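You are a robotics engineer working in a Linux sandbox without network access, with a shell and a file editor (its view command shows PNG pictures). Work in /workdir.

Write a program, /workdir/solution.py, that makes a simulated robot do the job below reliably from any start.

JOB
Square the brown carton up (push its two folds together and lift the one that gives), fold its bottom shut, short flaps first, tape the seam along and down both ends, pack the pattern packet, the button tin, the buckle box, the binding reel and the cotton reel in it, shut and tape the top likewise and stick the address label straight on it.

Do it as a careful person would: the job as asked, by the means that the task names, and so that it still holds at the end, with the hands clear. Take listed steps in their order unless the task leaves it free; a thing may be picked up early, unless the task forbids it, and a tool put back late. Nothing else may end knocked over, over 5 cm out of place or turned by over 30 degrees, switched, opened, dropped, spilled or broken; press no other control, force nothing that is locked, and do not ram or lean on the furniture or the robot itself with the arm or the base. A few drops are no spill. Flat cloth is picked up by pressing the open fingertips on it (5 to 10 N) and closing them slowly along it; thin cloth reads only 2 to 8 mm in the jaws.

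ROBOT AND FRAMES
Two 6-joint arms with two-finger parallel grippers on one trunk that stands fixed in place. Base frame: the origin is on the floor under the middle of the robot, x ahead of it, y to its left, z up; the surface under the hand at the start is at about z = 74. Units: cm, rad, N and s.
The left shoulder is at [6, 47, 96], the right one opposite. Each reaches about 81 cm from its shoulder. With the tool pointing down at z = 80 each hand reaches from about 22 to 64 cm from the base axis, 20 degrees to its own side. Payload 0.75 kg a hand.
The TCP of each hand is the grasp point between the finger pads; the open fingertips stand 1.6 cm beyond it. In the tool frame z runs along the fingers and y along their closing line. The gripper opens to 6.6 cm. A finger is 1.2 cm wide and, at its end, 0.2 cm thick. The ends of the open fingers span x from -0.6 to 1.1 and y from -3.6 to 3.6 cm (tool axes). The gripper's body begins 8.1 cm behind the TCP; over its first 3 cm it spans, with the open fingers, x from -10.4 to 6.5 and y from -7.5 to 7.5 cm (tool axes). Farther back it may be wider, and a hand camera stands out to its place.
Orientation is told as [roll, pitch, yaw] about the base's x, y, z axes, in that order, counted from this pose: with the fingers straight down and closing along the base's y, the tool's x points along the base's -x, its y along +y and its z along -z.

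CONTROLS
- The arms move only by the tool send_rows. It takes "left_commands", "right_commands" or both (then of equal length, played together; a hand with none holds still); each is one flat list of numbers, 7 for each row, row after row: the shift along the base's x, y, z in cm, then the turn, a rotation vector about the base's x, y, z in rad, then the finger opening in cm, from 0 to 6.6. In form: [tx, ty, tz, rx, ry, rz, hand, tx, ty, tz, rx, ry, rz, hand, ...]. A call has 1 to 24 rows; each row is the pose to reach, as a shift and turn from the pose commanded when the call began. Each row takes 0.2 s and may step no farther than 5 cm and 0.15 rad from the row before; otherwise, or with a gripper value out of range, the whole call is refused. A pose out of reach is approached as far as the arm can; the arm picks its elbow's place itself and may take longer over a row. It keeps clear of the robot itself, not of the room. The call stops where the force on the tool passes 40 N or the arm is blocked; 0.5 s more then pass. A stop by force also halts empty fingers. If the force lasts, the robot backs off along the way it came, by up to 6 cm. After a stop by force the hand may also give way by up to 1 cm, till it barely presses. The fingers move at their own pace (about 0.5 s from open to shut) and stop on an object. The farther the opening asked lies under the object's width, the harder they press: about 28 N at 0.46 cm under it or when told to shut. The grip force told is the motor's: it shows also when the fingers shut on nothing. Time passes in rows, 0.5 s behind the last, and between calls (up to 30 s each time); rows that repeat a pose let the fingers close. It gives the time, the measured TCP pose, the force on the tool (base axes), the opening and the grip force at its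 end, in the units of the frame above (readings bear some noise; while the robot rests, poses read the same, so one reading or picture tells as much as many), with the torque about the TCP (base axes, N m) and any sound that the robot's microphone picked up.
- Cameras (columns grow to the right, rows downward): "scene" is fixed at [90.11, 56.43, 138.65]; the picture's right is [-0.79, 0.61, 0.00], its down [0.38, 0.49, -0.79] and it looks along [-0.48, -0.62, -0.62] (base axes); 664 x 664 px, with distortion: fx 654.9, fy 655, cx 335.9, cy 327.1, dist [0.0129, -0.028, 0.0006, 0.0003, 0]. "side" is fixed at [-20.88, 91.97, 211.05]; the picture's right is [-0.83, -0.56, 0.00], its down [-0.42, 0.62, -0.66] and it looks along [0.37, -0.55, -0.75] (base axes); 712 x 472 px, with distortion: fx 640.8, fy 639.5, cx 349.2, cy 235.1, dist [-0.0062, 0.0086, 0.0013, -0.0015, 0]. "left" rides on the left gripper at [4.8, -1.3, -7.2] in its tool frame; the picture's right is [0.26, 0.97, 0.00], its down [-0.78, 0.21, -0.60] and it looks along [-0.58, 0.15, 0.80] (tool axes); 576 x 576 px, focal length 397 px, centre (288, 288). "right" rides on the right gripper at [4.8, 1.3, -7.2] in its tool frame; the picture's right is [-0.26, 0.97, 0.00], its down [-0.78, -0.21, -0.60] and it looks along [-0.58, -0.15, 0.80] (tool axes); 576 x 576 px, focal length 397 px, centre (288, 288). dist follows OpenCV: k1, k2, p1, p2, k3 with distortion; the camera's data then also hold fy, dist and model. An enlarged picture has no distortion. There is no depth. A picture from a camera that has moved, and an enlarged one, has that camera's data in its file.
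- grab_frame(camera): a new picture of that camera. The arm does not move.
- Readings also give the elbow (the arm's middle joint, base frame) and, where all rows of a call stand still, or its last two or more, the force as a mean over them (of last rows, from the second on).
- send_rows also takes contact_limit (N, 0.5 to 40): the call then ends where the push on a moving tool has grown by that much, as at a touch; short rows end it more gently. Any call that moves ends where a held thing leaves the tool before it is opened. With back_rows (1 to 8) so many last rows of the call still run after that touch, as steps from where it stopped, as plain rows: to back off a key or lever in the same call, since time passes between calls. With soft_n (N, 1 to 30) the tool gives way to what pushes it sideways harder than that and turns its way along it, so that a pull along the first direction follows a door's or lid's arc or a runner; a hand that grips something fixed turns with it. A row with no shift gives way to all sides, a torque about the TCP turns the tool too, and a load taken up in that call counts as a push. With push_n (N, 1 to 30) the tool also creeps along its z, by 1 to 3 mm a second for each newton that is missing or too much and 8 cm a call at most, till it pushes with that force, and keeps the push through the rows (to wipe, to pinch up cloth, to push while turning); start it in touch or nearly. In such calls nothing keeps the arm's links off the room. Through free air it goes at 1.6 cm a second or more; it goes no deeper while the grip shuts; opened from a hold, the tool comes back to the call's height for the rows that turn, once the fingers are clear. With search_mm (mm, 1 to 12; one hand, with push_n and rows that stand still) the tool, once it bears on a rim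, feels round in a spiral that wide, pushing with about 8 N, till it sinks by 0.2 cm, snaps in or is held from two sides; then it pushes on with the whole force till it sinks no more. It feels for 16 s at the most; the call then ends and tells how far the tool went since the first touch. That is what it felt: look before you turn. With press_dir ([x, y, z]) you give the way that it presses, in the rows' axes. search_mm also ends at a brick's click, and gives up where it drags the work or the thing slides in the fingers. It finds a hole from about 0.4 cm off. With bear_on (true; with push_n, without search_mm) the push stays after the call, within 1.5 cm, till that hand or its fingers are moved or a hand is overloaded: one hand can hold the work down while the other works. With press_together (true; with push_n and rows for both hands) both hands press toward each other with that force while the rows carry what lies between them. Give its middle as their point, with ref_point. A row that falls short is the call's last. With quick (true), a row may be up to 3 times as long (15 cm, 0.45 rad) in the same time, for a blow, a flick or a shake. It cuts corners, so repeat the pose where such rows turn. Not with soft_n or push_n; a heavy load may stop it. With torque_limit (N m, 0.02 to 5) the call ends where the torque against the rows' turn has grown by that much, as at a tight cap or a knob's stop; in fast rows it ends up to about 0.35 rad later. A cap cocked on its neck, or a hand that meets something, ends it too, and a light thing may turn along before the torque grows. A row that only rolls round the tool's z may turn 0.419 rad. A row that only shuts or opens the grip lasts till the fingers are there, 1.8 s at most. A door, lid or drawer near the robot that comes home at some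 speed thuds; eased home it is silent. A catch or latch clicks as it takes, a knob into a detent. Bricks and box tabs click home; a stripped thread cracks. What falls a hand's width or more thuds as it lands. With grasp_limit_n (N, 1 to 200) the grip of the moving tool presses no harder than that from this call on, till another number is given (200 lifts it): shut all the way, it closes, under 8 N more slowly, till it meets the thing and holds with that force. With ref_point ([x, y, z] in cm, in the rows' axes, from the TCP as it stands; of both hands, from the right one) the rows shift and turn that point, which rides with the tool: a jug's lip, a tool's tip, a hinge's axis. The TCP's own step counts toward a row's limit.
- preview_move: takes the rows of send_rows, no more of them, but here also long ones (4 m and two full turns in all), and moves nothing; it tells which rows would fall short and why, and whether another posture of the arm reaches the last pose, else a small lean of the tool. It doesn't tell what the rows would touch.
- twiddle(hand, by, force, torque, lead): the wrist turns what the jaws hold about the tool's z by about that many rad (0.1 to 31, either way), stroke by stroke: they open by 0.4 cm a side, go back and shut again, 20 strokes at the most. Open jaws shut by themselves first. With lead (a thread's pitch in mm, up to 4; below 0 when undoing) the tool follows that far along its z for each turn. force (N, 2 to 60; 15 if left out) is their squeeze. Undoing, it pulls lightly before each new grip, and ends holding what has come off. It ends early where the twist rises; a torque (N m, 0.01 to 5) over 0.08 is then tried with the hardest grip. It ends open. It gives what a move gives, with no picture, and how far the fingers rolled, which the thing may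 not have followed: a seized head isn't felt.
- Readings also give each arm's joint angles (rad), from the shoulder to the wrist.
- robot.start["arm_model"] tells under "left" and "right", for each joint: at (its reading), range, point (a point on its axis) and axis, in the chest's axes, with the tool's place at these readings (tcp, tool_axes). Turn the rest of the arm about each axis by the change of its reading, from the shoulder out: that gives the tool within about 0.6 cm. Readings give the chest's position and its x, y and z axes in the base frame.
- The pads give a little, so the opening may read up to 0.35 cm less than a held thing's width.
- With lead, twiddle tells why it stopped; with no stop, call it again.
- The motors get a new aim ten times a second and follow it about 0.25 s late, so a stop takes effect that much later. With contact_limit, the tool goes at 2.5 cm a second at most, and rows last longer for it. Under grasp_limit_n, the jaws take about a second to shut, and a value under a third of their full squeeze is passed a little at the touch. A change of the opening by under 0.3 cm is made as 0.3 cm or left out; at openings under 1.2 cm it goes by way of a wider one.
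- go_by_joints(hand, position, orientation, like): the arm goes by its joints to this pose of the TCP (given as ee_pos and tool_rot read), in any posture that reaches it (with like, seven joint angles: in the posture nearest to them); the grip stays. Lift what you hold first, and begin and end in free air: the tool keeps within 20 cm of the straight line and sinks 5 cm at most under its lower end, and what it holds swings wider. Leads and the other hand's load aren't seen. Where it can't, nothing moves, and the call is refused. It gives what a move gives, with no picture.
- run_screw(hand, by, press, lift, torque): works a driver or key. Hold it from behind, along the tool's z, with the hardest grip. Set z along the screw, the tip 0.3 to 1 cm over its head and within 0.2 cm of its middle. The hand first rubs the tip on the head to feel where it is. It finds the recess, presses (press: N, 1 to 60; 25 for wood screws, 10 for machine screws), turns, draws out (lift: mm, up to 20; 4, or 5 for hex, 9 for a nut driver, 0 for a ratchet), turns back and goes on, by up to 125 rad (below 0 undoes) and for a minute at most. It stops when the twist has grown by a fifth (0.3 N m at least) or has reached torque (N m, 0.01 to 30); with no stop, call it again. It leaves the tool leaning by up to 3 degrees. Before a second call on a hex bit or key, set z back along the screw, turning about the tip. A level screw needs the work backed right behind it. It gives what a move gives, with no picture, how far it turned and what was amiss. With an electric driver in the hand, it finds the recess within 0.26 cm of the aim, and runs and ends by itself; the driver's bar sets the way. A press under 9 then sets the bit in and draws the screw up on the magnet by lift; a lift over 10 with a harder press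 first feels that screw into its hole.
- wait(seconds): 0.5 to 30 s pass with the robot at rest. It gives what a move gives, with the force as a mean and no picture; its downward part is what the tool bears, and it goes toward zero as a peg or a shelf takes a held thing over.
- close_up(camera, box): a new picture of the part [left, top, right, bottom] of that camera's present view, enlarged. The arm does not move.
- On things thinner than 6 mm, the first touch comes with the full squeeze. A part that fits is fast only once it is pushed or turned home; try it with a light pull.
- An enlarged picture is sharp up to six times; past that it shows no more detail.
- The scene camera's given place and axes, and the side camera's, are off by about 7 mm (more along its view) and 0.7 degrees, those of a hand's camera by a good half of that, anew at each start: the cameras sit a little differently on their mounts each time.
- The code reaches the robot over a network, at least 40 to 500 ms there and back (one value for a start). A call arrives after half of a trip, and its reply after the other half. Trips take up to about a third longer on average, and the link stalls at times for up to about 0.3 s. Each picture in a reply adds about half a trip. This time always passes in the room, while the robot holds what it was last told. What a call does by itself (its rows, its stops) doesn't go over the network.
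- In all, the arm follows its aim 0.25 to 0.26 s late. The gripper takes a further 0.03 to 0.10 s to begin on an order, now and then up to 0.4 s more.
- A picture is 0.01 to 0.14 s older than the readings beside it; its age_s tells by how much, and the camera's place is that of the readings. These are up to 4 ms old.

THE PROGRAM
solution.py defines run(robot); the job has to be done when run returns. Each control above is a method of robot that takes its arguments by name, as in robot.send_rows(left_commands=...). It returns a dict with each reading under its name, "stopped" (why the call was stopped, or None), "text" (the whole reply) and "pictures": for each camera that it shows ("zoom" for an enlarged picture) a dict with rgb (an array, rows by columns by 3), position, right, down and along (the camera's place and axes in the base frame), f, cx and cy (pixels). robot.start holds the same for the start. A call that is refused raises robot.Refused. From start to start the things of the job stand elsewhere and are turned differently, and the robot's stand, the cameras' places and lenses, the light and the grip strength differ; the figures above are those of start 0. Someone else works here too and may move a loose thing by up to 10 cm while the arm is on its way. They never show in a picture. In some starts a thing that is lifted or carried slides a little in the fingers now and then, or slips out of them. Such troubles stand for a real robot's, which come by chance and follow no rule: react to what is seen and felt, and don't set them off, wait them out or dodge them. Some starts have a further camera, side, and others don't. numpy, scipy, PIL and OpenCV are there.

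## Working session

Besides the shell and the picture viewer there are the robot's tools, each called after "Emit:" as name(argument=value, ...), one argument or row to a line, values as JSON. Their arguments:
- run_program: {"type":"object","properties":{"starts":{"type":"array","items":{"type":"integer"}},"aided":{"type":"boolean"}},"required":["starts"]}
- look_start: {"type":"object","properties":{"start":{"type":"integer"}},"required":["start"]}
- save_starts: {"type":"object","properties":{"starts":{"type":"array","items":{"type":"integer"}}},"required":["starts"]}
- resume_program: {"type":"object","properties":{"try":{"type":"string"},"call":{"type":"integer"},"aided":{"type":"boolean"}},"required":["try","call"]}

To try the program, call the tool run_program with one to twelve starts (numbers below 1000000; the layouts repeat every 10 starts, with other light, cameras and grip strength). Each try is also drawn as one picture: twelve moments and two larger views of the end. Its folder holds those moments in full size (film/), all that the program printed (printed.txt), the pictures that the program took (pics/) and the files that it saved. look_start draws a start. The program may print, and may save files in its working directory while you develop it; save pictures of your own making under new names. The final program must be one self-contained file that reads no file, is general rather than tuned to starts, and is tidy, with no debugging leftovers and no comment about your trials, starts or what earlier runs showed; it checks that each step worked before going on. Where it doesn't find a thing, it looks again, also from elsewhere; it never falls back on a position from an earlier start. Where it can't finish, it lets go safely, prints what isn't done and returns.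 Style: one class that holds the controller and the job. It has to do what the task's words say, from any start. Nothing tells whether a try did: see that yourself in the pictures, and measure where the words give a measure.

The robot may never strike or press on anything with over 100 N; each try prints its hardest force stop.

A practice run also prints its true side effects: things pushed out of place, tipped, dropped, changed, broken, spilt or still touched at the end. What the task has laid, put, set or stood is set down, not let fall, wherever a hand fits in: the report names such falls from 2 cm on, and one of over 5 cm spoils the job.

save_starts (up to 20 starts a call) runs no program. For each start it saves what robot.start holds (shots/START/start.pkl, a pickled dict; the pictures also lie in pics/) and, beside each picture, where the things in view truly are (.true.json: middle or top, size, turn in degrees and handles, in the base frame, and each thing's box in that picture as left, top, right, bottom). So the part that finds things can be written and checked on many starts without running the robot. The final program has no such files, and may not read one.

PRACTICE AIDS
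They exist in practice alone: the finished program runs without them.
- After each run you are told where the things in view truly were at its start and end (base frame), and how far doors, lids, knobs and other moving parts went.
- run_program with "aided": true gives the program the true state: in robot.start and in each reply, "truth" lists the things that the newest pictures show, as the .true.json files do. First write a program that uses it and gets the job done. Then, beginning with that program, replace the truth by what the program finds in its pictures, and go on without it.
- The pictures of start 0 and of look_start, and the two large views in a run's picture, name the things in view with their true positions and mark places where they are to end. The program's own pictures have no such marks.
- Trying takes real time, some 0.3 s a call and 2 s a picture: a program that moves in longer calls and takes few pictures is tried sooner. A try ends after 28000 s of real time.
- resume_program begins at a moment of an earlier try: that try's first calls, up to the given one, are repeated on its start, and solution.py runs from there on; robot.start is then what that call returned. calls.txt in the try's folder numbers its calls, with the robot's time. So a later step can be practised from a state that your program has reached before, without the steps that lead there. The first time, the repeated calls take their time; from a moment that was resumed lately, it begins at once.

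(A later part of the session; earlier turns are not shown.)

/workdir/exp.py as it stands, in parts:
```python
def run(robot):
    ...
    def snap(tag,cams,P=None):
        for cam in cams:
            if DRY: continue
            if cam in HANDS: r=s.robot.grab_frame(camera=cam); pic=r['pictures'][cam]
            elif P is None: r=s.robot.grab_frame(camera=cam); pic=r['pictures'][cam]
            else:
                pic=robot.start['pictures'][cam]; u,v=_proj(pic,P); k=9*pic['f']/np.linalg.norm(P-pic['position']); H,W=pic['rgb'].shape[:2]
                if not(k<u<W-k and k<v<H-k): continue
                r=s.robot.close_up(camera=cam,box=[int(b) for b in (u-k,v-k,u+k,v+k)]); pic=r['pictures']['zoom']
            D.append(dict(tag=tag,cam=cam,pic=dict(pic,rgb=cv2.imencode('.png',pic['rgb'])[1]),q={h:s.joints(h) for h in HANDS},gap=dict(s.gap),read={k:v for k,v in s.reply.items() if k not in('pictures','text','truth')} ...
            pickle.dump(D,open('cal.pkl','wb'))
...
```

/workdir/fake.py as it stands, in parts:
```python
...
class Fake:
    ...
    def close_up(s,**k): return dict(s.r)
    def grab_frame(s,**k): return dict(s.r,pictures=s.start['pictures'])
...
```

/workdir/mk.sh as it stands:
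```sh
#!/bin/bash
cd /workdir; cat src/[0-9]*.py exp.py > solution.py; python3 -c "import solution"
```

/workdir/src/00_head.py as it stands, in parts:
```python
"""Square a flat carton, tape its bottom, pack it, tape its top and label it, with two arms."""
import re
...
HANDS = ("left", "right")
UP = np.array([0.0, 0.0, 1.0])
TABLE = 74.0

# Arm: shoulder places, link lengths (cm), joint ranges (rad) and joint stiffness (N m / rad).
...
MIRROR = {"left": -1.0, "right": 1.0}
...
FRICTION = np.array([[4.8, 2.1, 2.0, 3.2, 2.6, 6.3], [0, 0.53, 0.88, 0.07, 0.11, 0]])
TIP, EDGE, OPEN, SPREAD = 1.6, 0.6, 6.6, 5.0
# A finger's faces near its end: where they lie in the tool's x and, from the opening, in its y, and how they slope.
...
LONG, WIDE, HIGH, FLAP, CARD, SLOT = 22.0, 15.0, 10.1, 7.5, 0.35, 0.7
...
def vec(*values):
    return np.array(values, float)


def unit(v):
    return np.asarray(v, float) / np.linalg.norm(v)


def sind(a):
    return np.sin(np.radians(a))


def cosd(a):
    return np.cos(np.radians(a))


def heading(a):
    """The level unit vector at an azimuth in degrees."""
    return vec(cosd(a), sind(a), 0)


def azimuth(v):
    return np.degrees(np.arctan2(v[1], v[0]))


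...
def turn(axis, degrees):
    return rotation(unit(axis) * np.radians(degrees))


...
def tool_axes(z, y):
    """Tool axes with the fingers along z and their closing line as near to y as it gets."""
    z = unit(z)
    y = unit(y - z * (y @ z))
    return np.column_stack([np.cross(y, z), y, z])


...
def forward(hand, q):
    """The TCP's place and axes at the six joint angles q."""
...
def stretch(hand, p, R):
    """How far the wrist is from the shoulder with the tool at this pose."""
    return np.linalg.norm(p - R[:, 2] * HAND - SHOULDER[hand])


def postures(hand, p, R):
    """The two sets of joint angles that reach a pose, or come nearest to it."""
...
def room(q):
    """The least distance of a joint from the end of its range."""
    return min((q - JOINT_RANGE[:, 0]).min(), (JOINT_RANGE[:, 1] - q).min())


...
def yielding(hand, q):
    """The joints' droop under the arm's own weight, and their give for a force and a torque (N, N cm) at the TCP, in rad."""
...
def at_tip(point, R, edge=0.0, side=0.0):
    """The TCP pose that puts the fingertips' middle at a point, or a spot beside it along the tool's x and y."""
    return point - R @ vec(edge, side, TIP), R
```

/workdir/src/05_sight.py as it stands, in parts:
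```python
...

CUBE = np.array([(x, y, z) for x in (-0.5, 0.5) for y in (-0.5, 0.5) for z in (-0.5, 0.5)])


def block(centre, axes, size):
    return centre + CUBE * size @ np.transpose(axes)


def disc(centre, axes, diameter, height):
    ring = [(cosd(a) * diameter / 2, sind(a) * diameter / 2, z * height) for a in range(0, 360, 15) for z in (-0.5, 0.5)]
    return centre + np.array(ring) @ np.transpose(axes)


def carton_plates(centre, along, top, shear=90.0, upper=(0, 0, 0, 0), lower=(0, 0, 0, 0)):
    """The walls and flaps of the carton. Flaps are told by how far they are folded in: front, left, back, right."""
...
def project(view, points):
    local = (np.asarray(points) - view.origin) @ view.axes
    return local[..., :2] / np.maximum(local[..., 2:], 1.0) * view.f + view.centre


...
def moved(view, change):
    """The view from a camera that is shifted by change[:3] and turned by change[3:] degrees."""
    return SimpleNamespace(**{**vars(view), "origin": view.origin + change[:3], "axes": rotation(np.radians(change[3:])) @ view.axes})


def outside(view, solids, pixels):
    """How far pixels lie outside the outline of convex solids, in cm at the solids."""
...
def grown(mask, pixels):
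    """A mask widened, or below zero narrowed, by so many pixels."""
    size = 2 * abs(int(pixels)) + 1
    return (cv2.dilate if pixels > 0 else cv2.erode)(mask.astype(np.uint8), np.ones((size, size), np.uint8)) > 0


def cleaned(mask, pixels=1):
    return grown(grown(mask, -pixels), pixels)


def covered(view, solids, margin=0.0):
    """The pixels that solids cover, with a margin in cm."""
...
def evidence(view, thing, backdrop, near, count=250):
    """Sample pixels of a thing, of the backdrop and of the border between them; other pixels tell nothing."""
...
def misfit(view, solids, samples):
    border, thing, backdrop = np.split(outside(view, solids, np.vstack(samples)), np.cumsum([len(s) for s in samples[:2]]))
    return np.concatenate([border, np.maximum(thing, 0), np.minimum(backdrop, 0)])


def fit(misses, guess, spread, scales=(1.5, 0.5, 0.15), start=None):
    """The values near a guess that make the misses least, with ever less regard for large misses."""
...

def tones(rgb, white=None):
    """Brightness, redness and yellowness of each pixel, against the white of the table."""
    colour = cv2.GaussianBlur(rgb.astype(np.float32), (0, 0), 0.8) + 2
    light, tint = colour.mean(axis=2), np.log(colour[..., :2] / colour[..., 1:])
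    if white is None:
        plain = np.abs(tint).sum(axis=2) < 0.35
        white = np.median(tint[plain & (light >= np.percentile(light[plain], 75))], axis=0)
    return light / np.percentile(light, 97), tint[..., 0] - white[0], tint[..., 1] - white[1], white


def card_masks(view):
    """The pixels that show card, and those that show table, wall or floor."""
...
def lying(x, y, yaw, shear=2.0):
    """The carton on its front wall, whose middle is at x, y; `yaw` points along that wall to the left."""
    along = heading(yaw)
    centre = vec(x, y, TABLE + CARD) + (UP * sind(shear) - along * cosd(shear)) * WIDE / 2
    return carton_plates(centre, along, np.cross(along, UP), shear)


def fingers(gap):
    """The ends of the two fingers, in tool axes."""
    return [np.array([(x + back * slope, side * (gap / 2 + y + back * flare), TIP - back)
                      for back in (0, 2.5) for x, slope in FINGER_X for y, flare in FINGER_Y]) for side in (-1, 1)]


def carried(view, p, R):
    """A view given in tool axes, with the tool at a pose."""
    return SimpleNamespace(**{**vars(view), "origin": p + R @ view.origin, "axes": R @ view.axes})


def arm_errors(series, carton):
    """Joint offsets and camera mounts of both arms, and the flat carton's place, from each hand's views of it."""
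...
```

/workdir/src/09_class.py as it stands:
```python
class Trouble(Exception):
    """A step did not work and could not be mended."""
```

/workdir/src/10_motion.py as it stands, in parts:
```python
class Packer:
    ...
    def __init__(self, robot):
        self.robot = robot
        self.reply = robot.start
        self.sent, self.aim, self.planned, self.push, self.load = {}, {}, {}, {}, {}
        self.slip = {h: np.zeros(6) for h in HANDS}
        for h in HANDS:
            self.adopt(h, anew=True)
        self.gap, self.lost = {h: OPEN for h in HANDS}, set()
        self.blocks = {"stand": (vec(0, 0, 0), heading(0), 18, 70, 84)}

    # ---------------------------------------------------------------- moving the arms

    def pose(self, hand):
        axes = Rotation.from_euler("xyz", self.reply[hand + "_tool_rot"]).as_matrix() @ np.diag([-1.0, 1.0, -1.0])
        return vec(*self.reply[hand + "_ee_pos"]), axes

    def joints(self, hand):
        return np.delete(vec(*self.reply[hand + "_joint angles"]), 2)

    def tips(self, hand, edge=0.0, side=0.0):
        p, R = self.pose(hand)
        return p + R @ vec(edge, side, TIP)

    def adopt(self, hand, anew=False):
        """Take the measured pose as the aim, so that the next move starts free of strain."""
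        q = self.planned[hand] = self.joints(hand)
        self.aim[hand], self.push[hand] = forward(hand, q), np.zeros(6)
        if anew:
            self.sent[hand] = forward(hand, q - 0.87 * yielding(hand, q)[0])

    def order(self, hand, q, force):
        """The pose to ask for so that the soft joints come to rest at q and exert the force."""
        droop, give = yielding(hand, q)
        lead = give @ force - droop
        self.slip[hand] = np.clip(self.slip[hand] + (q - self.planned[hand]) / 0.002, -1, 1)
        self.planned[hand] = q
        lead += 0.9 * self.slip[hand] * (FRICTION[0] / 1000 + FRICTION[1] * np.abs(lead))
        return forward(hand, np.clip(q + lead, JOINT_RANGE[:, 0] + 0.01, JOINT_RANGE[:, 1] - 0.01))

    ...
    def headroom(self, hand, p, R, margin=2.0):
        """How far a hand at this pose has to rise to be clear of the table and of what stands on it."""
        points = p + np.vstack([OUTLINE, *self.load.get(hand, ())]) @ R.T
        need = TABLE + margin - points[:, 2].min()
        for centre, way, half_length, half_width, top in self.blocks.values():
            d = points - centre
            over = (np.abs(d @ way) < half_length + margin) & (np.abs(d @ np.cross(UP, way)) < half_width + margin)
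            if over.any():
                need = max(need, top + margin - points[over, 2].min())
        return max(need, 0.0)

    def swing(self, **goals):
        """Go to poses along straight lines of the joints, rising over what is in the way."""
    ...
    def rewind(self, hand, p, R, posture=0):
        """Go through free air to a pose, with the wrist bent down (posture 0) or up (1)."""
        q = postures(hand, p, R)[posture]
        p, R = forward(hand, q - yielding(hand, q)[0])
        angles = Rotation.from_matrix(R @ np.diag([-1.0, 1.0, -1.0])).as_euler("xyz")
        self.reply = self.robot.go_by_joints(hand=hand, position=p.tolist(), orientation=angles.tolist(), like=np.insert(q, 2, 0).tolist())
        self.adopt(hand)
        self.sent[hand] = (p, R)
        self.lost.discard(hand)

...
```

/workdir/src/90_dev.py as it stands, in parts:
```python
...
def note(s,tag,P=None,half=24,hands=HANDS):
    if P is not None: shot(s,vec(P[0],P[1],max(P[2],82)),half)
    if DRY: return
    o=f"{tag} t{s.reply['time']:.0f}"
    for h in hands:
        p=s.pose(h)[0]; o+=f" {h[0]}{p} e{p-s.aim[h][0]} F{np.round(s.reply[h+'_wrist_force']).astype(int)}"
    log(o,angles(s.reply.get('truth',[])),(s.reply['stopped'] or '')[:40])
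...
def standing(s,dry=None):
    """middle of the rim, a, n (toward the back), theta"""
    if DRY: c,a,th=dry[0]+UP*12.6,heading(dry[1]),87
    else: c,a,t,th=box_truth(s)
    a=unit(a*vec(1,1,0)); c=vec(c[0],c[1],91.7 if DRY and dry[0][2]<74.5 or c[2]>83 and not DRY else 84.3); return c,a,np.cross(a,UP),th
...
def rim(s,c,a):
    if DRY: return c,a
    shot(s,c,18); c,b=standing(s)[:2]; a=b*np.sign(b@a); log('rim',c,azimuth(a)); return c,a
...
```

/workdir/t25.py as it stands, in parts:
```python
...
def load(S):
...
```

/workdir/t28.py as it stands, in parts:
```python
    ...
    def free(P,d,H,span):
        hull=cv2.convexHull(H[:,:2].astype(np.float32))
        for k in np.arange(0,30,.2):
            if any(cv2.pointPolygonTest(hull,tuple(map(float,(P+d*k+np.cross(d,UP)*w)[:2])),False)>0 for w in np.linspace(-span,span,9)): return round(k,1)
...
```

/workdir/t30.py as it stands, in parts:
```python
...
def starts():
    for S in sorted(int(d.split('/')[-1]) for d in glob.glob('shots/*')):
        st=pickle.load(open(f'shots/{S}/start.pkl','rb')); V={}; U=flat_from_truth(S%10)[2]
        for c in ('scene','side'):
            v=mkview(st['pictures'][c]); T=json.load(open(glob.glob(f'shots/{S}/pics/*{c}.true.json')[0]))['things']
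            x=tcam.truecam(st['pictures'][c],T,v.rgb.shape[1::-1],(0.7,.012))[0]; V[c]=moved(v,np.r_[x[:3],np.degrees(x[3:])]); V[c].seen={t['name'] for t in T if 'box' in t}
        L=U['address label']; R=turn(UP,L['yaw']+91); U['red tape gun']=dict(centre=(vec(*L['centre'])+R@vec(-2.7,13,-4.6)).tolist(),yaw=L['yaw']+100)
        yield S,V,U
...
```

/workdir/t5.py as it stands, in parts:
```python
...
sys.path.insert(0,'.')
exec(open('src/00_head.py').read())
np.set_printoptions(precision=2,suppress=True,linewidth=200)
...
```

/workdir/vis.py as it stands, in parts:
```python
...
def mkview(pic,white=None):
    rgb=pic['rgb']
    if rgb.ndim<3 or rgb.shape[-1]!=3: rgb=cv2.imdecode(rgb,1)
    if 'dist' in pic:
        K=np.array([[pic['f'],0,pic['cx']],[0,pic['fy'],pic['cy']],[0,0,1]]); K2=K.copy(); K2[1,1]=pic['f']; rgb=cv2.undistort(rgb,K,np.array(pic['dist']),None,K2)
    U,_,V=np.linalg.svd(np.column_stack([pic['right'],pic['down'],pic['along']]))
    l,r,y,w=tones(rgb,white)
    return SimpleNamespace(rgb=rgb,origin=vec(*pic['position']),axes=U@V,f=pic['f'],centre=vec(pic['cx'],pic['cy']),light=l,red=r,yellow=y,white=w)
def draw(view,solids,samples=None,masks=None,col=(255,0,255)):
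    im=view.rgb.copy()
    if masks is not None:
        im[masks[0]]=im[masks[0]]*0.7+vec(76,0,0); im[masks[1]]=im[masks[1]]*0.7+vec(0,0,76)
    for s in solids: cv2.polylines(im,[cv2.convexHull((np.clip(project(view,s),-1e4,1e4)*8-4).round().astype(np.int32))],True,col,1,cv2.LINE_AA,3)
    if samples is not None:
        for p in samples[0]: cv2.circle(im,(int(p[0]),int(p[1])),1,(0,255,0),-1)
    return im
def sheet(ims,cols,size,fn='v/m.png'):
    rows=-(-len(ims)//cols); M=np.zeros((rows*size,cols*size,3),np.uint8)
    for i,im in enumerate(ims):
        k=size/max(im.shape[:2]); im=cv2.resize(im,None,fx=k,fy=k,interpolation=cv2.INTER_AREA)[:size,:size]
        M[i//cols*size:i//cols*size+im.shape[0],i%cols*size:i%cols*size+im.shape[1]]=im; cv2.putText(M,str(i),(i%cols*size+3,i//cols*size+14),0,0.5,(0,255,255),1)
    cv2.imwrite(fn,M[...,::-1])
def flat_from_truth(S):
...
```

View /workdir/v/m.png

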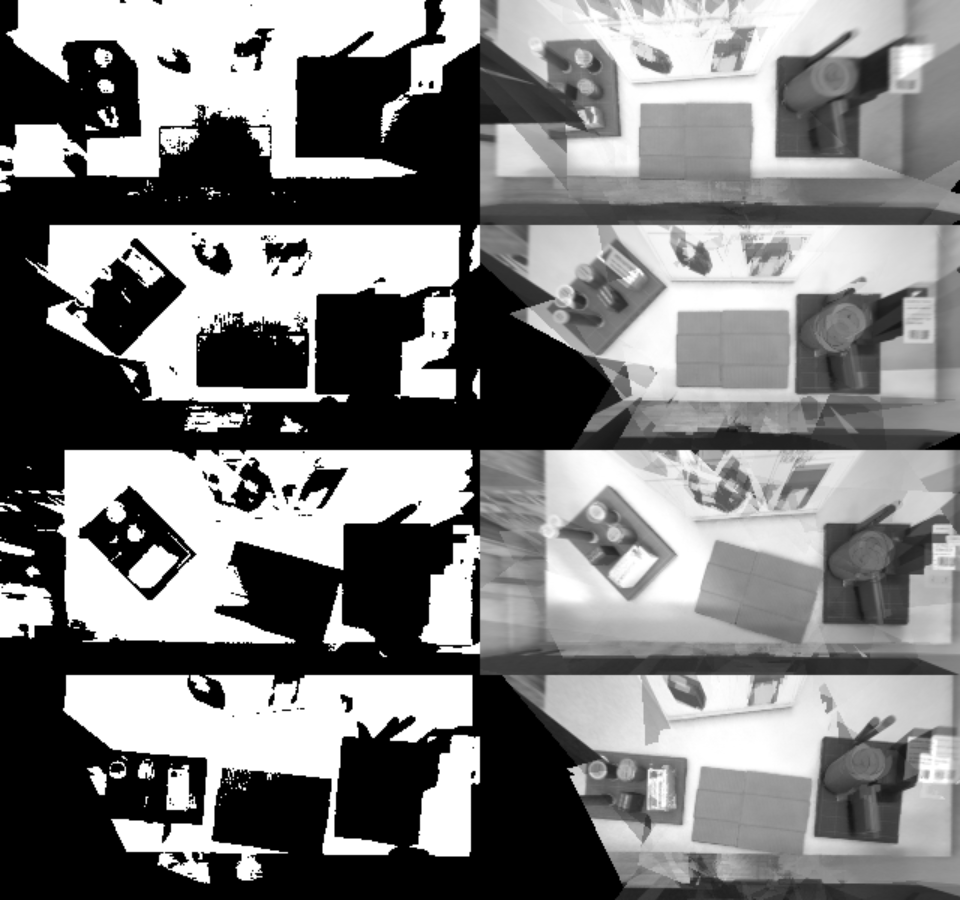

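```bash
cd /workdir; python3 - <<'E'
import re
def sub(f,a,b,n=1):
    s=open(f).read(); assert a in s,(f,a); open(f,'w').write(s.replace(a,b) if n==0 else s.replace(a,b,n))
H='src/00_head.py'; M='src/10_motion.py'; S='src/05_sight.py'
sub(H,'TABLE = 74.0\n','TABLE, CLUTTER = 74.0, 8.5\n')
sub(H,'TIP, EDGE, OPEN, SPREAD = 1.6, 0.6, 6.6, 5.0','TIP, MIDDLE, EDGE, OPEN, SPREAD = 1.6, 0.39, 0.49, 6.6, 5.0')
sub(H,'return point - R @ vec(edge, side, TIP), R','return point - R @ vec(MIDDLE + edge, side, TIP), R')
sub(M,'''        self.slip = {h: np.zeros(6) for h in HANDS}
''','''        self.slip, self.offset = ({h: np.zeros(6) for h in HANDS} for _ in range(2))
''')
sub(M,'''        self.blocks = {"stand": (vec(0, 0, 0), heading(0), 18, 70, 84)}
''','''        self.blocks = {"stand": (vec(0, 0, 0), heading(0), 18, 70, 84), "far side": (vec(82, 0, 0), heading(0), 18, 35, 101)}
        self.white, self.mount, self.lens = {}, {}, {}
        for camera, picture in robot.start["pictures"].items():
            view = self.seen(camera, picture)
            self.mount[camera] = np.zeros(6)
            self.lens[camera] = SimpleNamespace(origin=view.origin, axes=view.axes, f=view.f, centre=view.centre, size=view.light.shape[::-1])
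        self.fixed = [camera for camera in self.lens if camera not in HANDS]
        self.free = self.rim = self.along = self.shear = self.flaps = self.grasp = self.gun = None
''')
sub(M,'''    def pose(self, hand):
        axes = Rotation.from_euler("xyz", self.reply[hand + "_tool_rot"]).as_matrix() @ np.diag([-1.0, 1.0, -1.0])
        return vec(*self.reply[hand + "_ee_pos"]), axes

    def joints(self, hand):
        return np.delete(vec(*self.reply[hand + "_joint angles"]), 2)

    def tips(self, hand, edge=0.0, side=0.0):
        p, R = self.pose(hand)
        return p + R @ vec(edge, side, TIP)
''','''    def joints(self, hand):
        """The true joint angles: those that are read, and their offsets."""
        return np.delete(vec(*self.reply[hand + "_joint angles"]), 2) + self.offset[hand]

    def pose(self, hand):
        return forward(hand, self.joints(hand))

    def tips(self, hand, edge=0.0, side=0.0):
        p, R = self.pose(hand)
        return p + R @ vec(MIDDLE + edge, side, TIP)
''')
sub(M,'self.sent[hand] = forward(hand, q - 0.87 * yielding(hand, q)[0])','self.sent[hand] = forward(hand, q - self.offset[hand] - 0.87 * yielding(hand, q)[0])')
sub(M,'np.clip(q + lead, JOINT','np.clip(q + lead - self.offset[hand], JOINT')
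sub(M,'''        q = postures(hand, p, R)[posture]
        p, R = forward(hand, q - yielding(hand, q)[0])
''','''        q = postures(hand, p, R)[posture]
        q = q - self.offset[hand] - yielding(hand, q)[0]
        p, R = forward(hand, q)
''')
sub(M,'need = TABLE + margin - points[:, 2].min()','need = TABLE + CLUTTER + margin - points[:, 2].min()')
sub(S,'''CUBE = np.array([(x, y, z) for x in (-0.5, 0.5) for y in (-0.5, 0.5) for z in (-0.5, 0.5)])
''','''CUBE = np.array([(x, y, z) for x in (-0.5, 0.5) for y in (-0.5, 0.5) for z in (-0.5, 0.5)])
# The places of the table, for maps of it from above.
STEP = 0.5
GRID = np.stack(np.meshgrid(np.arange(10, 85, STEP), np.arange(-80, 80, STEP), indexing="ij"), axis=-1)
''')
sub(S,'''def tones(rgb''','''def match(views, masks, shape, guesses, spread, margin):
    """Fit a shape to the outlines in views, from the best of some guesses.

    Gives its values, the share of pixels that speak against them and the length of outline that bears them out."""
    def misses(x):
        solids = shape(*x)
        return np.concatenate([misfit(view, solids, sample) for view, sample in zip(views, samples)])

    shown = [masks(view) for view in views]
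    samples = [evidence(view, *mask, covered(view, sum((shape(*g) for g in guesses), []), margin)) for view, mask in zip(views, shown)]
    x = min((fit(misses, guess, spread, (margin / 2, margin / 5)) for guess in guesses), key=lambda x: np.minimum(np.abs(misses(x)), 1).sum())
    samples = [evidence(view, *mask, covered(view, shape(*x), margin / 4)) for view, mask in zip(views, shown)]
    x = fit(misses, min(guesses, key=lambda guess: np.abs((x - guess) / spread).sum()), spread, (margin / 12, 0.12), x)
    borders = [evidence(view, *mask, covered(view, shape(*x), 0.5), 3000)[0] for view, mask in zip(views, shown)]
    length = sum((np.abs(outside(view, shape(*x), border)) < 0.3).sum() * np.linalg.norm(shape(*x)[0][0] - view.origin) / view.f / 2
                 for view, border in zip(views, borders))
    return x, np.mean(np.abs(np.append(misses(x), 1)) > 0.4), length


def overhead(view, image, height):
    """A map of a picture's values on a level plane; NaN where the picture doesn't reach."""
    points = np.insert(GRID, 2, height, axis=2)
    pixels = project(view, points).astype(np.float32) - 0.5
    pixels[(points - view.origin) @ view.axes[:, 2] < 1] = -9
    return cv2.remap(image.astype(np.float32), pixels[..., 0], pixels[..., 1], cv2.INTER_LINEAR, borderValue=np.nan)


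def search(views, masks, shape, height, yaws):
    """The x, y and yaw at which a shape best covers a thing and is surrounded by backdrop, and how much of it shows there."""
    maps = [np.nan_to_num(overhead(view, thing * 1.0 - backdrop, height)) for view in views for thing, backdrop in [masks(view)]]
    score, best = np.clip(np.sum(maps, axis=0), -1, 1), (-np.inf, None, 0)
    for yaw in yaws:
        stamp = np.zeros((141, 141), np.uint8)
        for solid in shape(0, 0, yaw):
            cv2.fillConvexPoly(stamp, cv2.convexHull((solid[:, 1::-1] / STEP + 70).round().astype(np.int32)), 1)
        inner, ring = (cv2.filter2D(score, -1, k.astype(np.float32), borderType=cv2.BORDER_CONSTANT) for k in (stamp, grown(stamp, 3) - stamp))
        at = np.unravel_index(np.argmax(inner - ring * (inner > 0)), score.shape)
        if inner[at] - ring[at] > best[0]:
            best = (inner[at] - ring[at], vec(*GRID[at], yaw), inner[at] / stamp.sum())
    return best[1:]


def tones(rgb''')
sub(S,'''def fingers(gap):''','''def standing(height):
    """The shape of the carton whose rim is at a height; flaps on the table stand straight or, under a low rim, are shut."""
    def shape(x, y, yaw, shear, *flaps):
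        return carton_plates(vec(x, y, height - HIGH / 2), heading(yaw), UP, shear, flaps, [90 * (height < TABLE + HIGH + 2)] * 4)
    return shape


def fingers(gap):''')
E
cat > src/20_look.py <<'E'

    # ---------------------------------------------------------------- looking

    def seen(self, camera, picture):
        """A picture as a view from its camera's given place; a hand camera's is told in tool axes."""
        rgb, f, centre = picture["rgb"], picture["f"], vec(picture["cx"], picture["cy"])
        if "dist" in picture:
            lens = [np.array([[f, 0, centre[0]], [0, fy, centre[1]], [0, 0, 1]]) for fy in (picture["fy"], f)]
            rgb = cv2.undistort(rgb, lens[0], vec(*picture["dist"]), None, lens[1])
        light, red, yellow, self.white[camera] = tones(rgb, self.white.get(camera))
        axes = Rotation.from_matrix(np.transpose([picture["right"], picture["down"], picture["along"]])).as_matrix()
        view = SimpleNamespace(origin=vec(*picture["position"]), axes=axes, f=f, centre=centre, light=light, red=red, yellow=yellow)
        if camera in HANDS:
            view.joints = self.joints(camera) - self.offset[camera]
            if camera in self.lens:
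                view.origin, view.axes = self.lens[camera].origin, self.lens[camera].axes
            else:
                R = Rotation.from_euler("xyz", self.reply[camera + "_tool_rot"]).as_matrix() @ np.diag([-1.0, 1.0, -1.0])
                view.origin, view.axes = (view.origin - self.reply[camera + "_ee_pos"]) @ R, R.T @ axes
        return view

    def snap(self, camera, target=None, reach=20):
        """A new view; a fixed camera's is enlarged to what lies within reach of a target."""
        if camera in HANDS or target is None:
            self.reply = self.robot.grab_frame(camera=camera)
            return self.seen(camera, self.reply["pictures"][camera])
        lens = self.lens[camera]
        half = min(reach * lens.f / np.linalg.norm(target - lens.origin), min(lens.size) / 2 - 1)
        middle = np.clip(project(lens, target), half, vec(*lens.size) - half)
        self.reply = self.robot.close_up(camera=camera, box=[int(x) for x in (*(middle - half), *(middle + half))])
        return self.seen(camera, self.reply["pictures"]["zoom"])

    def view(self, camera, target=None, reach=20):
        """A new view from the camera's true place."""
        view = moved(self.snap(camera, target, reach), self.mount[camera])
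        return carried(view, *self.pose(camera)) if camera in HANDS else view

    def outlooks(self, hand, target, near=24, far=42):
        """Poses within easy reach from which a hand's camera has a target in sight above the fingers, the nearest first."""
        lens, chance, poses = self.lens[hand], np.random.default_rng(0), []
        for _ in range(900):
            along = turn(heading(chance.uniform(0, 360)), chance.uniform(0, 42)) @ -UP
            right = unit(np.cross(heading(chance.uniform(0, 360)), along))
            R = turn(right, -chance.uniform(10, 22)) @ np.transpose([right, np.cross(along, right), along]) @ lens.axes.T
            p = target - along * chance.uniform(near, far) - R @ lens.origin
            q = postures(hand, p, R)[0]
            if stretch(hand, p, R) < 58 and room(q) > 0.25 and q[4] > 0.45 and abs(q[3]) < 1.3 and not self.headroom(hand, p, R):
                poses.append((np.abs(q - self.planned[hand]).sum(), q))
        return [q for _, q in sorted(poses, key=lambda pose: pose[0])]

    @staticmethod
    def varied(postures, count):
        """The first of some postures, and those that differ most from the ones taken before."""
        taken = postures[:1]
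        while 0 < len(taken) < count:
            taken.append(max(postures, key=lambda q: min(np.linalg.norm((q - other) * (3, 3, 3, 1.5, 1.5, 0.7)) for other in taken)))
        return taken

    def park(self, *hands):
        """Take hands up and aside, out of the way and out of the fixed cameras' sight."""
        self.swing(**{h: (vec(32, -MIRROR[h] * 52, 108), tool_axes(-UP, heading(90))) for h in hands})

    def find(self, name, masks, shape, height, yaws, hand, around, enough=0.55):
        """Roughly where a thing lies and how it is turned, from the fixed cameras and, failing those, from a hand's."""
        views = [self.view(camera) for camera in self.fixed]
        for q in self.varied(self.outlooks(hand, around, 34, 48), 5) + [None]:
            place, shown = search(views, masks, shape, height, yaws)
            if shown > enough:
                return place
            if q is not None:
                self.swing(**{hand: forward(hand, q)})
                views.append(self.view(hand))
        raise Trouble(f"the {name} is not to be seen")

    def calibrate(self):
        """From many views of the flat carton, learn the errors of both arms and of all cameras, and where the table is free."""
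        for _ in range(3):
            self.park(*HANDS)
            carton = self.find("flat carton", card_masks, lying, TABLE + 0.7, range(50, 131, 4), "left", vec(42, 0, TABLE))
            middle, series = vec(*carton[:2], TABLE) - heading(carton[2]) * WIDE / 2, {}
            for hand in HANDS:
                series[hand] = []
                for q in sorted(self.varied(self.outlooks(hand, middle, 27), 7), key=lambda q: q[5]):
                    self.swing(**{hand: (*forward(hand, q), OPEN)})
                    series[hand].append(self.snap(hand))
                self.park(hand)
            carton, errors, against = arm_errors(series, carton)
            mounts = {camera: camera_error(self.snap(camera, middle, 26), lying(*carton)) for camera in self.fixed}
            self.note(f"calibrated {carton} {against:.3f} {errors} {mounts}")
            if against < 0.06 and min(doubt for _, doubt in mounts.values()) < 0.1:
                break
        else:
            raise Trouble("the views of the flat carton do not agree")
        self.fixed = [camera for camera in self.fixed if mounts[camera][1] < 0.1]
        self.mount.update({camera: mounts[camera][0] for camera in self.fixed})
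        maps = []
        for hand in HANDS:
            self.offset[hand], self.mount[hand] = np.radians(errors[hand][:6]), errors[hand][6:]
            self.adopt(hand)
            for view in series[hand]:
                view = carried(moved(view, self.mount[hand]), *forward(hand, view.joints + self.offset[hand]))
                maps.append(overhead(view, (view.light > 0.6) | card_masks(view)[0], TABLE + 0.5))
        self.free = np.nansum(maps, axis=0) > 0.35 * np.isfinite(maps).sum(axis=0)
        self.rim, self.along = vec(*carton[:2], TABLE), heading(carton[2])

    def locate(self, shape, guesses, spread, hands=(), reach=22):
        """Fit a shape of the carton to new pictures; the hands named go and look too if those leave a doubt."""
        middle = np.mean(shape(*guesses[0]), axis=(0, 1))
        views = [self.view(camera, middle, reach) for camera in self.fixed]
        looks = [(hand, q) for hand in hands for q in self.varied(self.outlooks(hand, middle, 34, 46), 2)]
        for hand, q in looks + [(None, None)]:
            for margin in (5, 14):
                x, against, length = match(views, card_masks, shape, guesses, spread, margin)
                self.note("match", x, against, length, views, shape)
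                if against < 0.1 and length > 25:
                    return x
            if hand:
                self.swing(**{hand: forward(hand, q)})
                views.append(self.view(hand))
                self.park(hand)
        raise Trouble("the carton is not as it should be")

    def sight(self, flaps=None, hands=(), slack=2.0):
        """Look where the standing carton is now; its upper flaps are about as told: far, left, near, right."""
        guess = [*self.rim[:2], azimuth(self.along), self.shear, *(self.flaps if flaps is None else flaps)]
        x = self.locate(standing(self.rim[2]), [guess], [slack, slack, 4 * slack, 5 * slack, 10, 10, 10, 10], hands)
        self.place(vec(*x[:2], self.rim[2]), x[2], x[3], x[4:])

    def place(self, rim, yaw, shear, flaps):
        """Keep in mind where the carton stands, and keep the hands' ways clear of it."""
        self.rim, self.along, self.shear, self.flaps = rim, heading(yaw), shear, vec(*flaps)
        lean = np.maximum(-sind(self.flaps), 0).reshape(2, 2).max(axis=0) * FLAP
        self.blocks["carton"] = (rim, self.along, LONG / 2 + lean[1] + abs(cosd(shear)) * WIDE / 2, WIDE / 2 + lean[0],
                                 rim[2] + FLAP * cosd(self.flaps).max())
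E
cat >> src/05_sight.py <<'E'


def camera_error(view, solids):
    """How a fixed camera is shifted and turned, from its view of card in a known place, and the share of pixels against that."""
    def misses(change):
        return misfit(moved(view, change), solids, samples)

    change = np.zeros(6)
    for margin, scales in ((5, (2, 0.8)), (1, (0.3, 0.1))):
        samples = evidence(view, *card_masks(view), covered(moved(view, change), solids, margin))
        change = fit(misses, np.zeros(6), [0.7, 0.7, 0.7, 0.6, 0.6, 0.6], scales, change)
    return change, np.mean(np.abs(np.append(misses(change), 1)) > 0.3) + (len(samples[0]) < 100)
E
cat > t33.py <<'E'
from t30 import *
import time
print()
for S,V,U in starts():
    st=pickle.load(open(f'shots/{S}/start.pkl','rb')); c,al,T=flat_from_truth(S%10); w=c+al*7.5*cosd(2); true=vec(w[0],w[1],azimuth(al)); o=''
    for cams in (['scene'],['scene','side']):
        t0=time.time(); x,sh=search([mkview(st['pictures'][k]) for k in cams],card_masks,lying,74.7,range(50,131,4)); o+=f' {x-true} {sh:.2f}'
    print(S,o,f'{time.time()-t0:.1f}s')
E
echo "def run(robot): pass" > exp.py; ./mk.sh; python3 t33.py
```

```text
0  [ 2.3   1.3  -1.49] 0.94 [ 1.8   0.8  -1.49] 0.93 0.2s
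1  [-2.14 -1.01  1.74] 0.86 [-1.14 -1.01 -2.26] 0.92 0.2s
2  [ 0.7  -1.3   0.84] 0.84 [ 0.7  -1.3   0.84] 0.88 0.2s
3  [-2.5 -2.  -4. ] 0.96 [-1.5 -2.  -4. ] 0.85 0.2s
4  [-0.82 -1.46  2.2 ] 0.64 [-0.32 -0.46  2.2 ] 0.88 0.2s
5  [-1.2   1.    0.38] 0.98 [-0.7   1.    0.38] 0.96 0.2s
6  [-0.8  -1.38  0.95] 0.67 [-0.8   0.12  0.95] 0.85 0.2s
7  [ 0.5  -0.11  0.83] 0.96 [ 0.5  -0.11  0.83] 0.95 0.2s
8  [-1.6  -0.19  1.11] 0.73 [-1.1   0.31  1.11] 0.88 0.2s
9  [-0.79  2.02  0.63] 0.85 [-0.29  1.02  0.63] 0.90 0.2s
13  [0.5 0.  0. ] 0.95 [0. 0. 0.] 0.90 0.2s
15  [-0.2   0.    0.38] 0.99 [-0.7   0.5   0.38] 0.99 0.2s
19  [ 0.21 -0.98  0.63] 0.90 [-0.79 -0.48  0.63] 0.67 0.2s
23  [-0.5  1.5  0. ] 0.92 [-0.5  1.5  0. ] 0.81 0.2s
25  [-0.2  -0.5   0.38] 0.91 [-0.2  -0.5   0.38] 0.92 0.2s
29  [-0.29 -0.48  0.63] 0.82 [0.21 0.02 0.63] 0.94 0.2s
33  [-0.5 -1.5  0. ] 0.99 [-1.   0.5  0. ] 0.92 0.2s
35  [0.3  0.5  0.38] 0.98 [0.3  1.   0.38] 0.98 0.2s
39  [ 0.71 -3.98  0.63] 0.97 [ 0.71 -1.48  0.63] 0.95 0.2s
43  [ 0.  -0.5  0. ] 0.86 [0.  0.5 0. ] 0.96 0.2s
45  [ 0.3  -2.    0.38] 0.95 [0.3  0.   0.38] 0.95 0.2s
53  [0. 0. 0.] 0.87 [ 0.  -0.5  0. ] 0.94 0.2s
55  [2.3  1.5  0.38] 0.97 [0.3  1.   4.38] 0.85 0.2s
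63  [-1.  0.  0.] 0.89 [-1.  0.  0.] 0.91 0.2s
65  [-0.7  -0.5   0.38] 0.99 [-1.2  -0.5   0.38] 0.97 0.2s
73  [-0.5 -0.5  0. ] 0.92 [ 0.  -0.5  0. ] 0.91 0.2s
83  [0.5 1.  0. ] 0.94 [0. 1. 0.] 0.89 0.2s
93  [-0.5  0.5  0. ] 0.89 [-0.5  0.   0. ] 0.92 0.2s
103  [0.5 0.5 0. ] 0.96 [0.5 0.5 0. ] 0.91 0.2s
113  [-1.  1.  0.] 0.90 [-1.   0.5  0. ] 0.91 0.2s
```

```bash
cd /workdir; cat > t34.py <<'E'
from t25 import *
ims=[]; OUT={}
for S in (15,13,9,0):
    ser,true,D=load(S)
    c,E,bad=arm_errors({h:ser[h][0:13:2] for h in HANDS},true)
    V=[carried(moved(v,E[h][6:]),*forward(h,v.joints+np.radians(E[h][:6]))) for h in HANDS for v in ser[h][:13]]
    T={t['name']:t for d in D for t in d['truth'] or []}
    OUT[S]=(V,T); g=T.get('red tape gun'); print(S,g,T.get('address label'))
pickle.dump(OUT,open('v/cal.pkl','wb'))
for S,(V,T) in OUT.items():
    L=vec(*T['address label']['centre']) if 'address label' in T else vec(48,-50,82); G=L+vec(-2.7,13,-4.6); n=0
    for v in V[::-1]:
        u=project(v,G); r=int(17*v.f/np.linalg.norm(G-v.origin))
        if (u>90).all() and (u<486).all() and n<3:
            im=cv2.copyMakeBorder(v.rgb,r,r,r,r,0); u=u.astype(int); ims.append(im[u[1]:u[1]+2*r,u[0]:u[0]+2*r]); n+=1
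sheet(ims,4,330)
E
python3 t34.py
```

```text
15 {'name': 'red tape gun', 'centre': [48.6, -26.7, 77.8], 'size': [30.7, 12.5, 5.8], 'yaw': 9.0, 'tilt': 0, 'foot_top_z': [74.9, 80.7], 'handles': [[39.6, -29.9, 77.8]]} {'name': 'address label', 'centre': [51.3, -39.7, 82.4], 'size': [7.6, 11.4, 0.0], 'yaw': -91.0, 'tilt': 0, 'foot_top_z': [82.3, 82.5]}
13 {'name': 'red tape gun', 'centre': [44.7, -32.8, 77.8], 'size': [30.7, 12.5, 5.8], 'yaw': 10.0, 'tilt': 0, 'foot_top_z': [74.9, 80.7], 'handles': [[35.8, -36.1, 77.8]]} {'name': 'address label', 'centre': [47.5, -45.8, 82.4], 'size': [7.6, 11.4, 0.0], 'yaw': -90.0, 'tilt': 0, 'foot_top_z': [82.3, 82.5]}
9 {'name': 'red tape gun', 'centre': [43.4, -42.2, 77.8], 'size': [30.7, 12.5, 5.8], 'yaw': 9.0, 'tilt': 0, 'foot_top_z': [74.9, 80.7], 'handles': [[34.4, -45.4, 77.8]]} {'name': 'address label', 'centre': [46.0, -55.2, 82.4], 'size': [7.6, 11.4, 0.0], 'yaw': -91.0, 'tilt': 0, 'foot_top_z': [82.3, 82.5]}
0 {'name': 'red tape gun', 'centre': [47.1, -40.0, 77.8], 'size': [30.7, 12.5, 5.8], 'yaw': 6.0, 'tilt': 0, 'foot_top_z': [74.9, 80.7], 'handles': [[38.0, -42.7, 77.8]]} {'name': 'address label', 'centre': [48.9, -53.2, 82.4], 'size': [7.6, 11.4, 0.0], 'yaw': -94.0, 'tilt': 0, 'foot_top_z': [82.3, 82.5]}
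```

View /workdir/v/m.png

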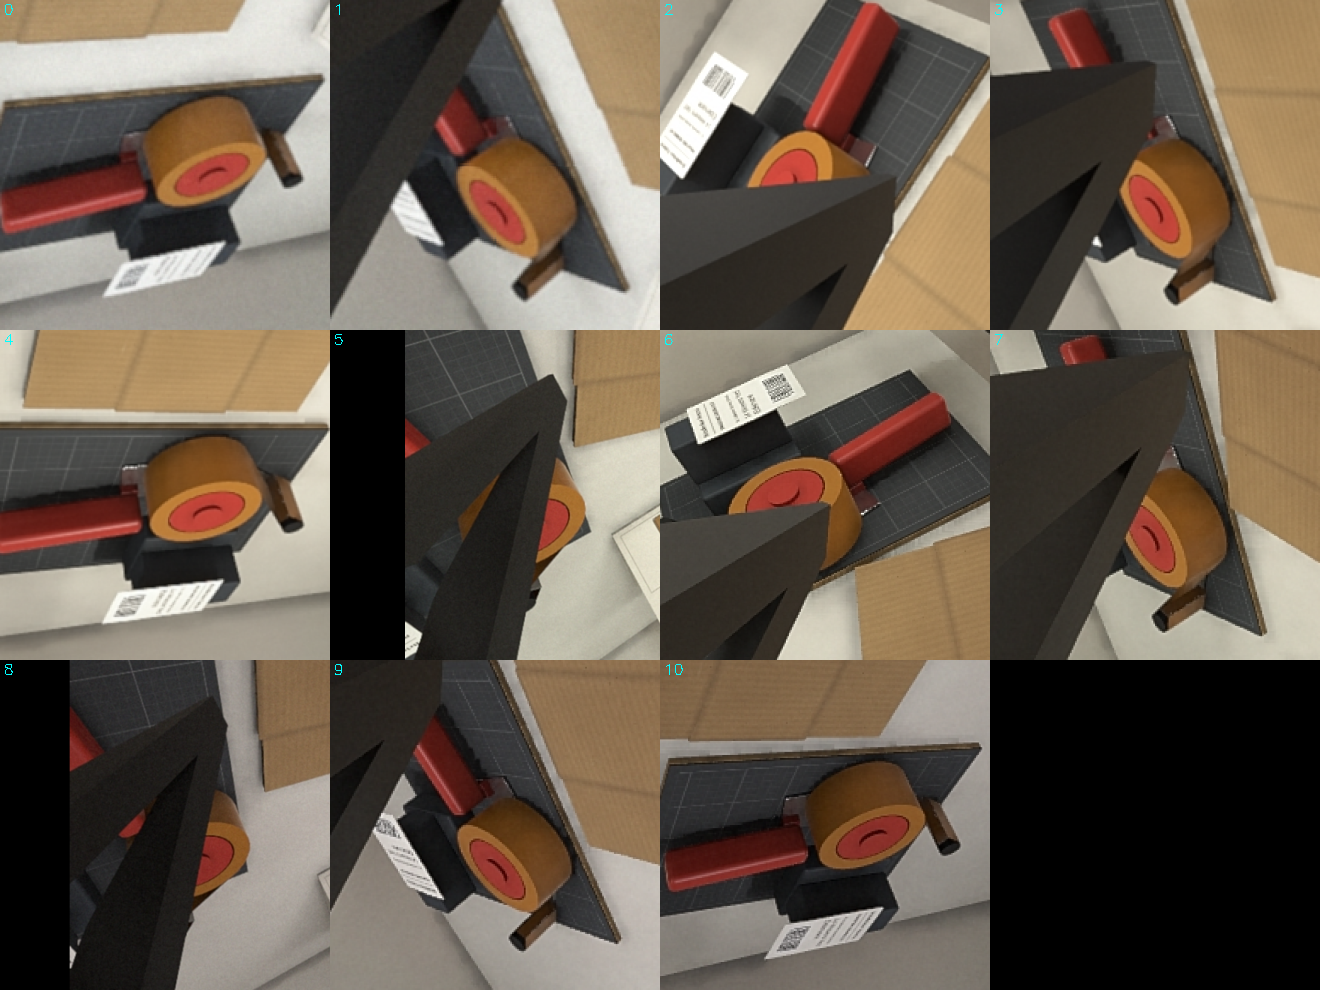

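```bash
cd /workdir; python3 - <<'E'
def sub(f,a,b,n=1):
    s=open(f).read(); assert a in s,(f,a); open(f,'w').write(s.replace(a,b,n))
S='src/05_sight.py'; L='src/20_look.py'
sub(S,'''def fingers(gap):
    """The ends of the two fingers, in tool axes."""''','''def fingers(gap, length=2.5):
    """The ends of the two fingers, in tool axes."""''')
sub(S,'for back in (0, 2.5)','for back in (0, length)')
sub(S,'''def camera_error(view, solids):
    """How a fixed camera is shifted and turned, from its view of card in a known place, and the share of pixels against that."""
    def misses(change):
        return misfit(moved(view, change), solids, samples)
''','''def camera_error(views, solids):
    """How a fixed camera is shifted and turned, from its views of card in a known place, and the share of pixels against that."""
    def misses(change):
        return np.concatenate([misfit(moved(view, change), solids, sample) for view, sample in zip(views, samples)])
''')
sub(S,'samples = evidence(view, *card_masks(view), covered(moved(view, change), solids, margin))','samples = [evidence(view, *card_masks(view), covered(moved(view, change), solids, margin)) for view in views]')
sub(S,'(len(samples[0]) < 100)','(len(samples[0][0]) < 100)')
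sub(L,'''            for hand in HANDS:
                series[hand] = []''','''            before = {camera: self.snap(camera, middle, 26) for camera in self.fixed}
            for hand in HANDS:
                series[hand] = []''')
sub(L,'camera_error(self.snap(camera, middle, 26), lying(*carton))','camera_error([before[camera], self.snap(camera, middle, 26)], lying(*carton))')
sub(L,'''        return carried(view, *self.pose(camera)) if camera in HANDS else view
''','''        if camera not in HANDS:
            return view
        hidden = grown(covered(view, fingers(self.reply[camera + "_finger_gap"], 7)), 9)
        view.light[hidden] = view.red[hidden] = view.yellow[hidden] = np.nan
        return carried(view, *self.pose(camera))
''')
E
./mk.sh; cat > t35.py <<'E'
from t25 import *
OUT=pickle.load(open('v/cal.pkl','rb'))
def gm(v):
    warm=v.red+v.yellow/2
    return cleaned((warm>0.55)&(v.light>0.1)),cleaned(warm<0.42)
def shape(c,yaw,x):
    G=turn(UP,yaw); return [disc(c+G@vec(x[0],x[1],x[2]),G,x[3],x[4]),block(c+G@vec(x[5],x[6],x[7]),G,x[8:11])]
X=vec(3.75,1,0,10.7,4.8,-8.8,-1.75,0,13,3.2,3); ims=[]
for S,(V,T) in OUT.items():
    g=T['red tape gun']; c=vec(*g['centre']); W=[]
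    for i,v in enumerate(V):
        h=HANDS[i//13]; p,R=forward(h,v.joints); u=project(v,c)
        if (u>30).all() and (u<546).all():
            m=MIRROR[h]; C=np.column_stack([vec(-0.26*m,0.97,0),vec(-0.78,-0.21*m,-0.6),vec(-0.58,-0.15*m,0.8)])
            t=SimpleNamespace(**{**vars(v),'origin':vec(4.8,1.3*m,-7.2),'axes':C}); hid=grown(covered(t,fingers(6.6,7)),9)
            v.light[hid]=v.red[hid]=v.yellow[hid]=np.nan; v.rgb[hid]=v.rgb[hid]//2+vec(0,60,0); W.append(v)
    sm=[evidence(v,*gm(v),covered(v,shape(c,g['yaw'],X),1.0)) for v in W]
    x=fit(lambda x:np.concatenate([misfit(v,shape(c,g['yaw'],x),s) for v,s in zip(W,sm)]),X,[1]*11,(0.5,0.15)); print(S,len(W),x)
    ims+=[draw(v,shape(c,g['yaw'],x),s) for v,s in zip(W,sm)][:2]
sheet(ims[:6],3,400)
E
python3 t35.py
```

```text
15 7 [ 3.73  0.3  -0.23 10.76  5.   -8.84 -1.16  0.27 12.8   2.02  3.19]
13 12 [ 3.64  0.48  0.08 10.73  5.   -8.78 -1.99  0.07 12.98  1.98  3.18]
9 13 [ 3.38  0.82  0.2  10.74  4.9  -9.07 -1.32  0.41 12.86  1.58  3.45]
0 11 [ 2.83  0.43  0.16 10.66  4.94 -9.6  -1.6   0.25 12.74  1.71  3.36]
```

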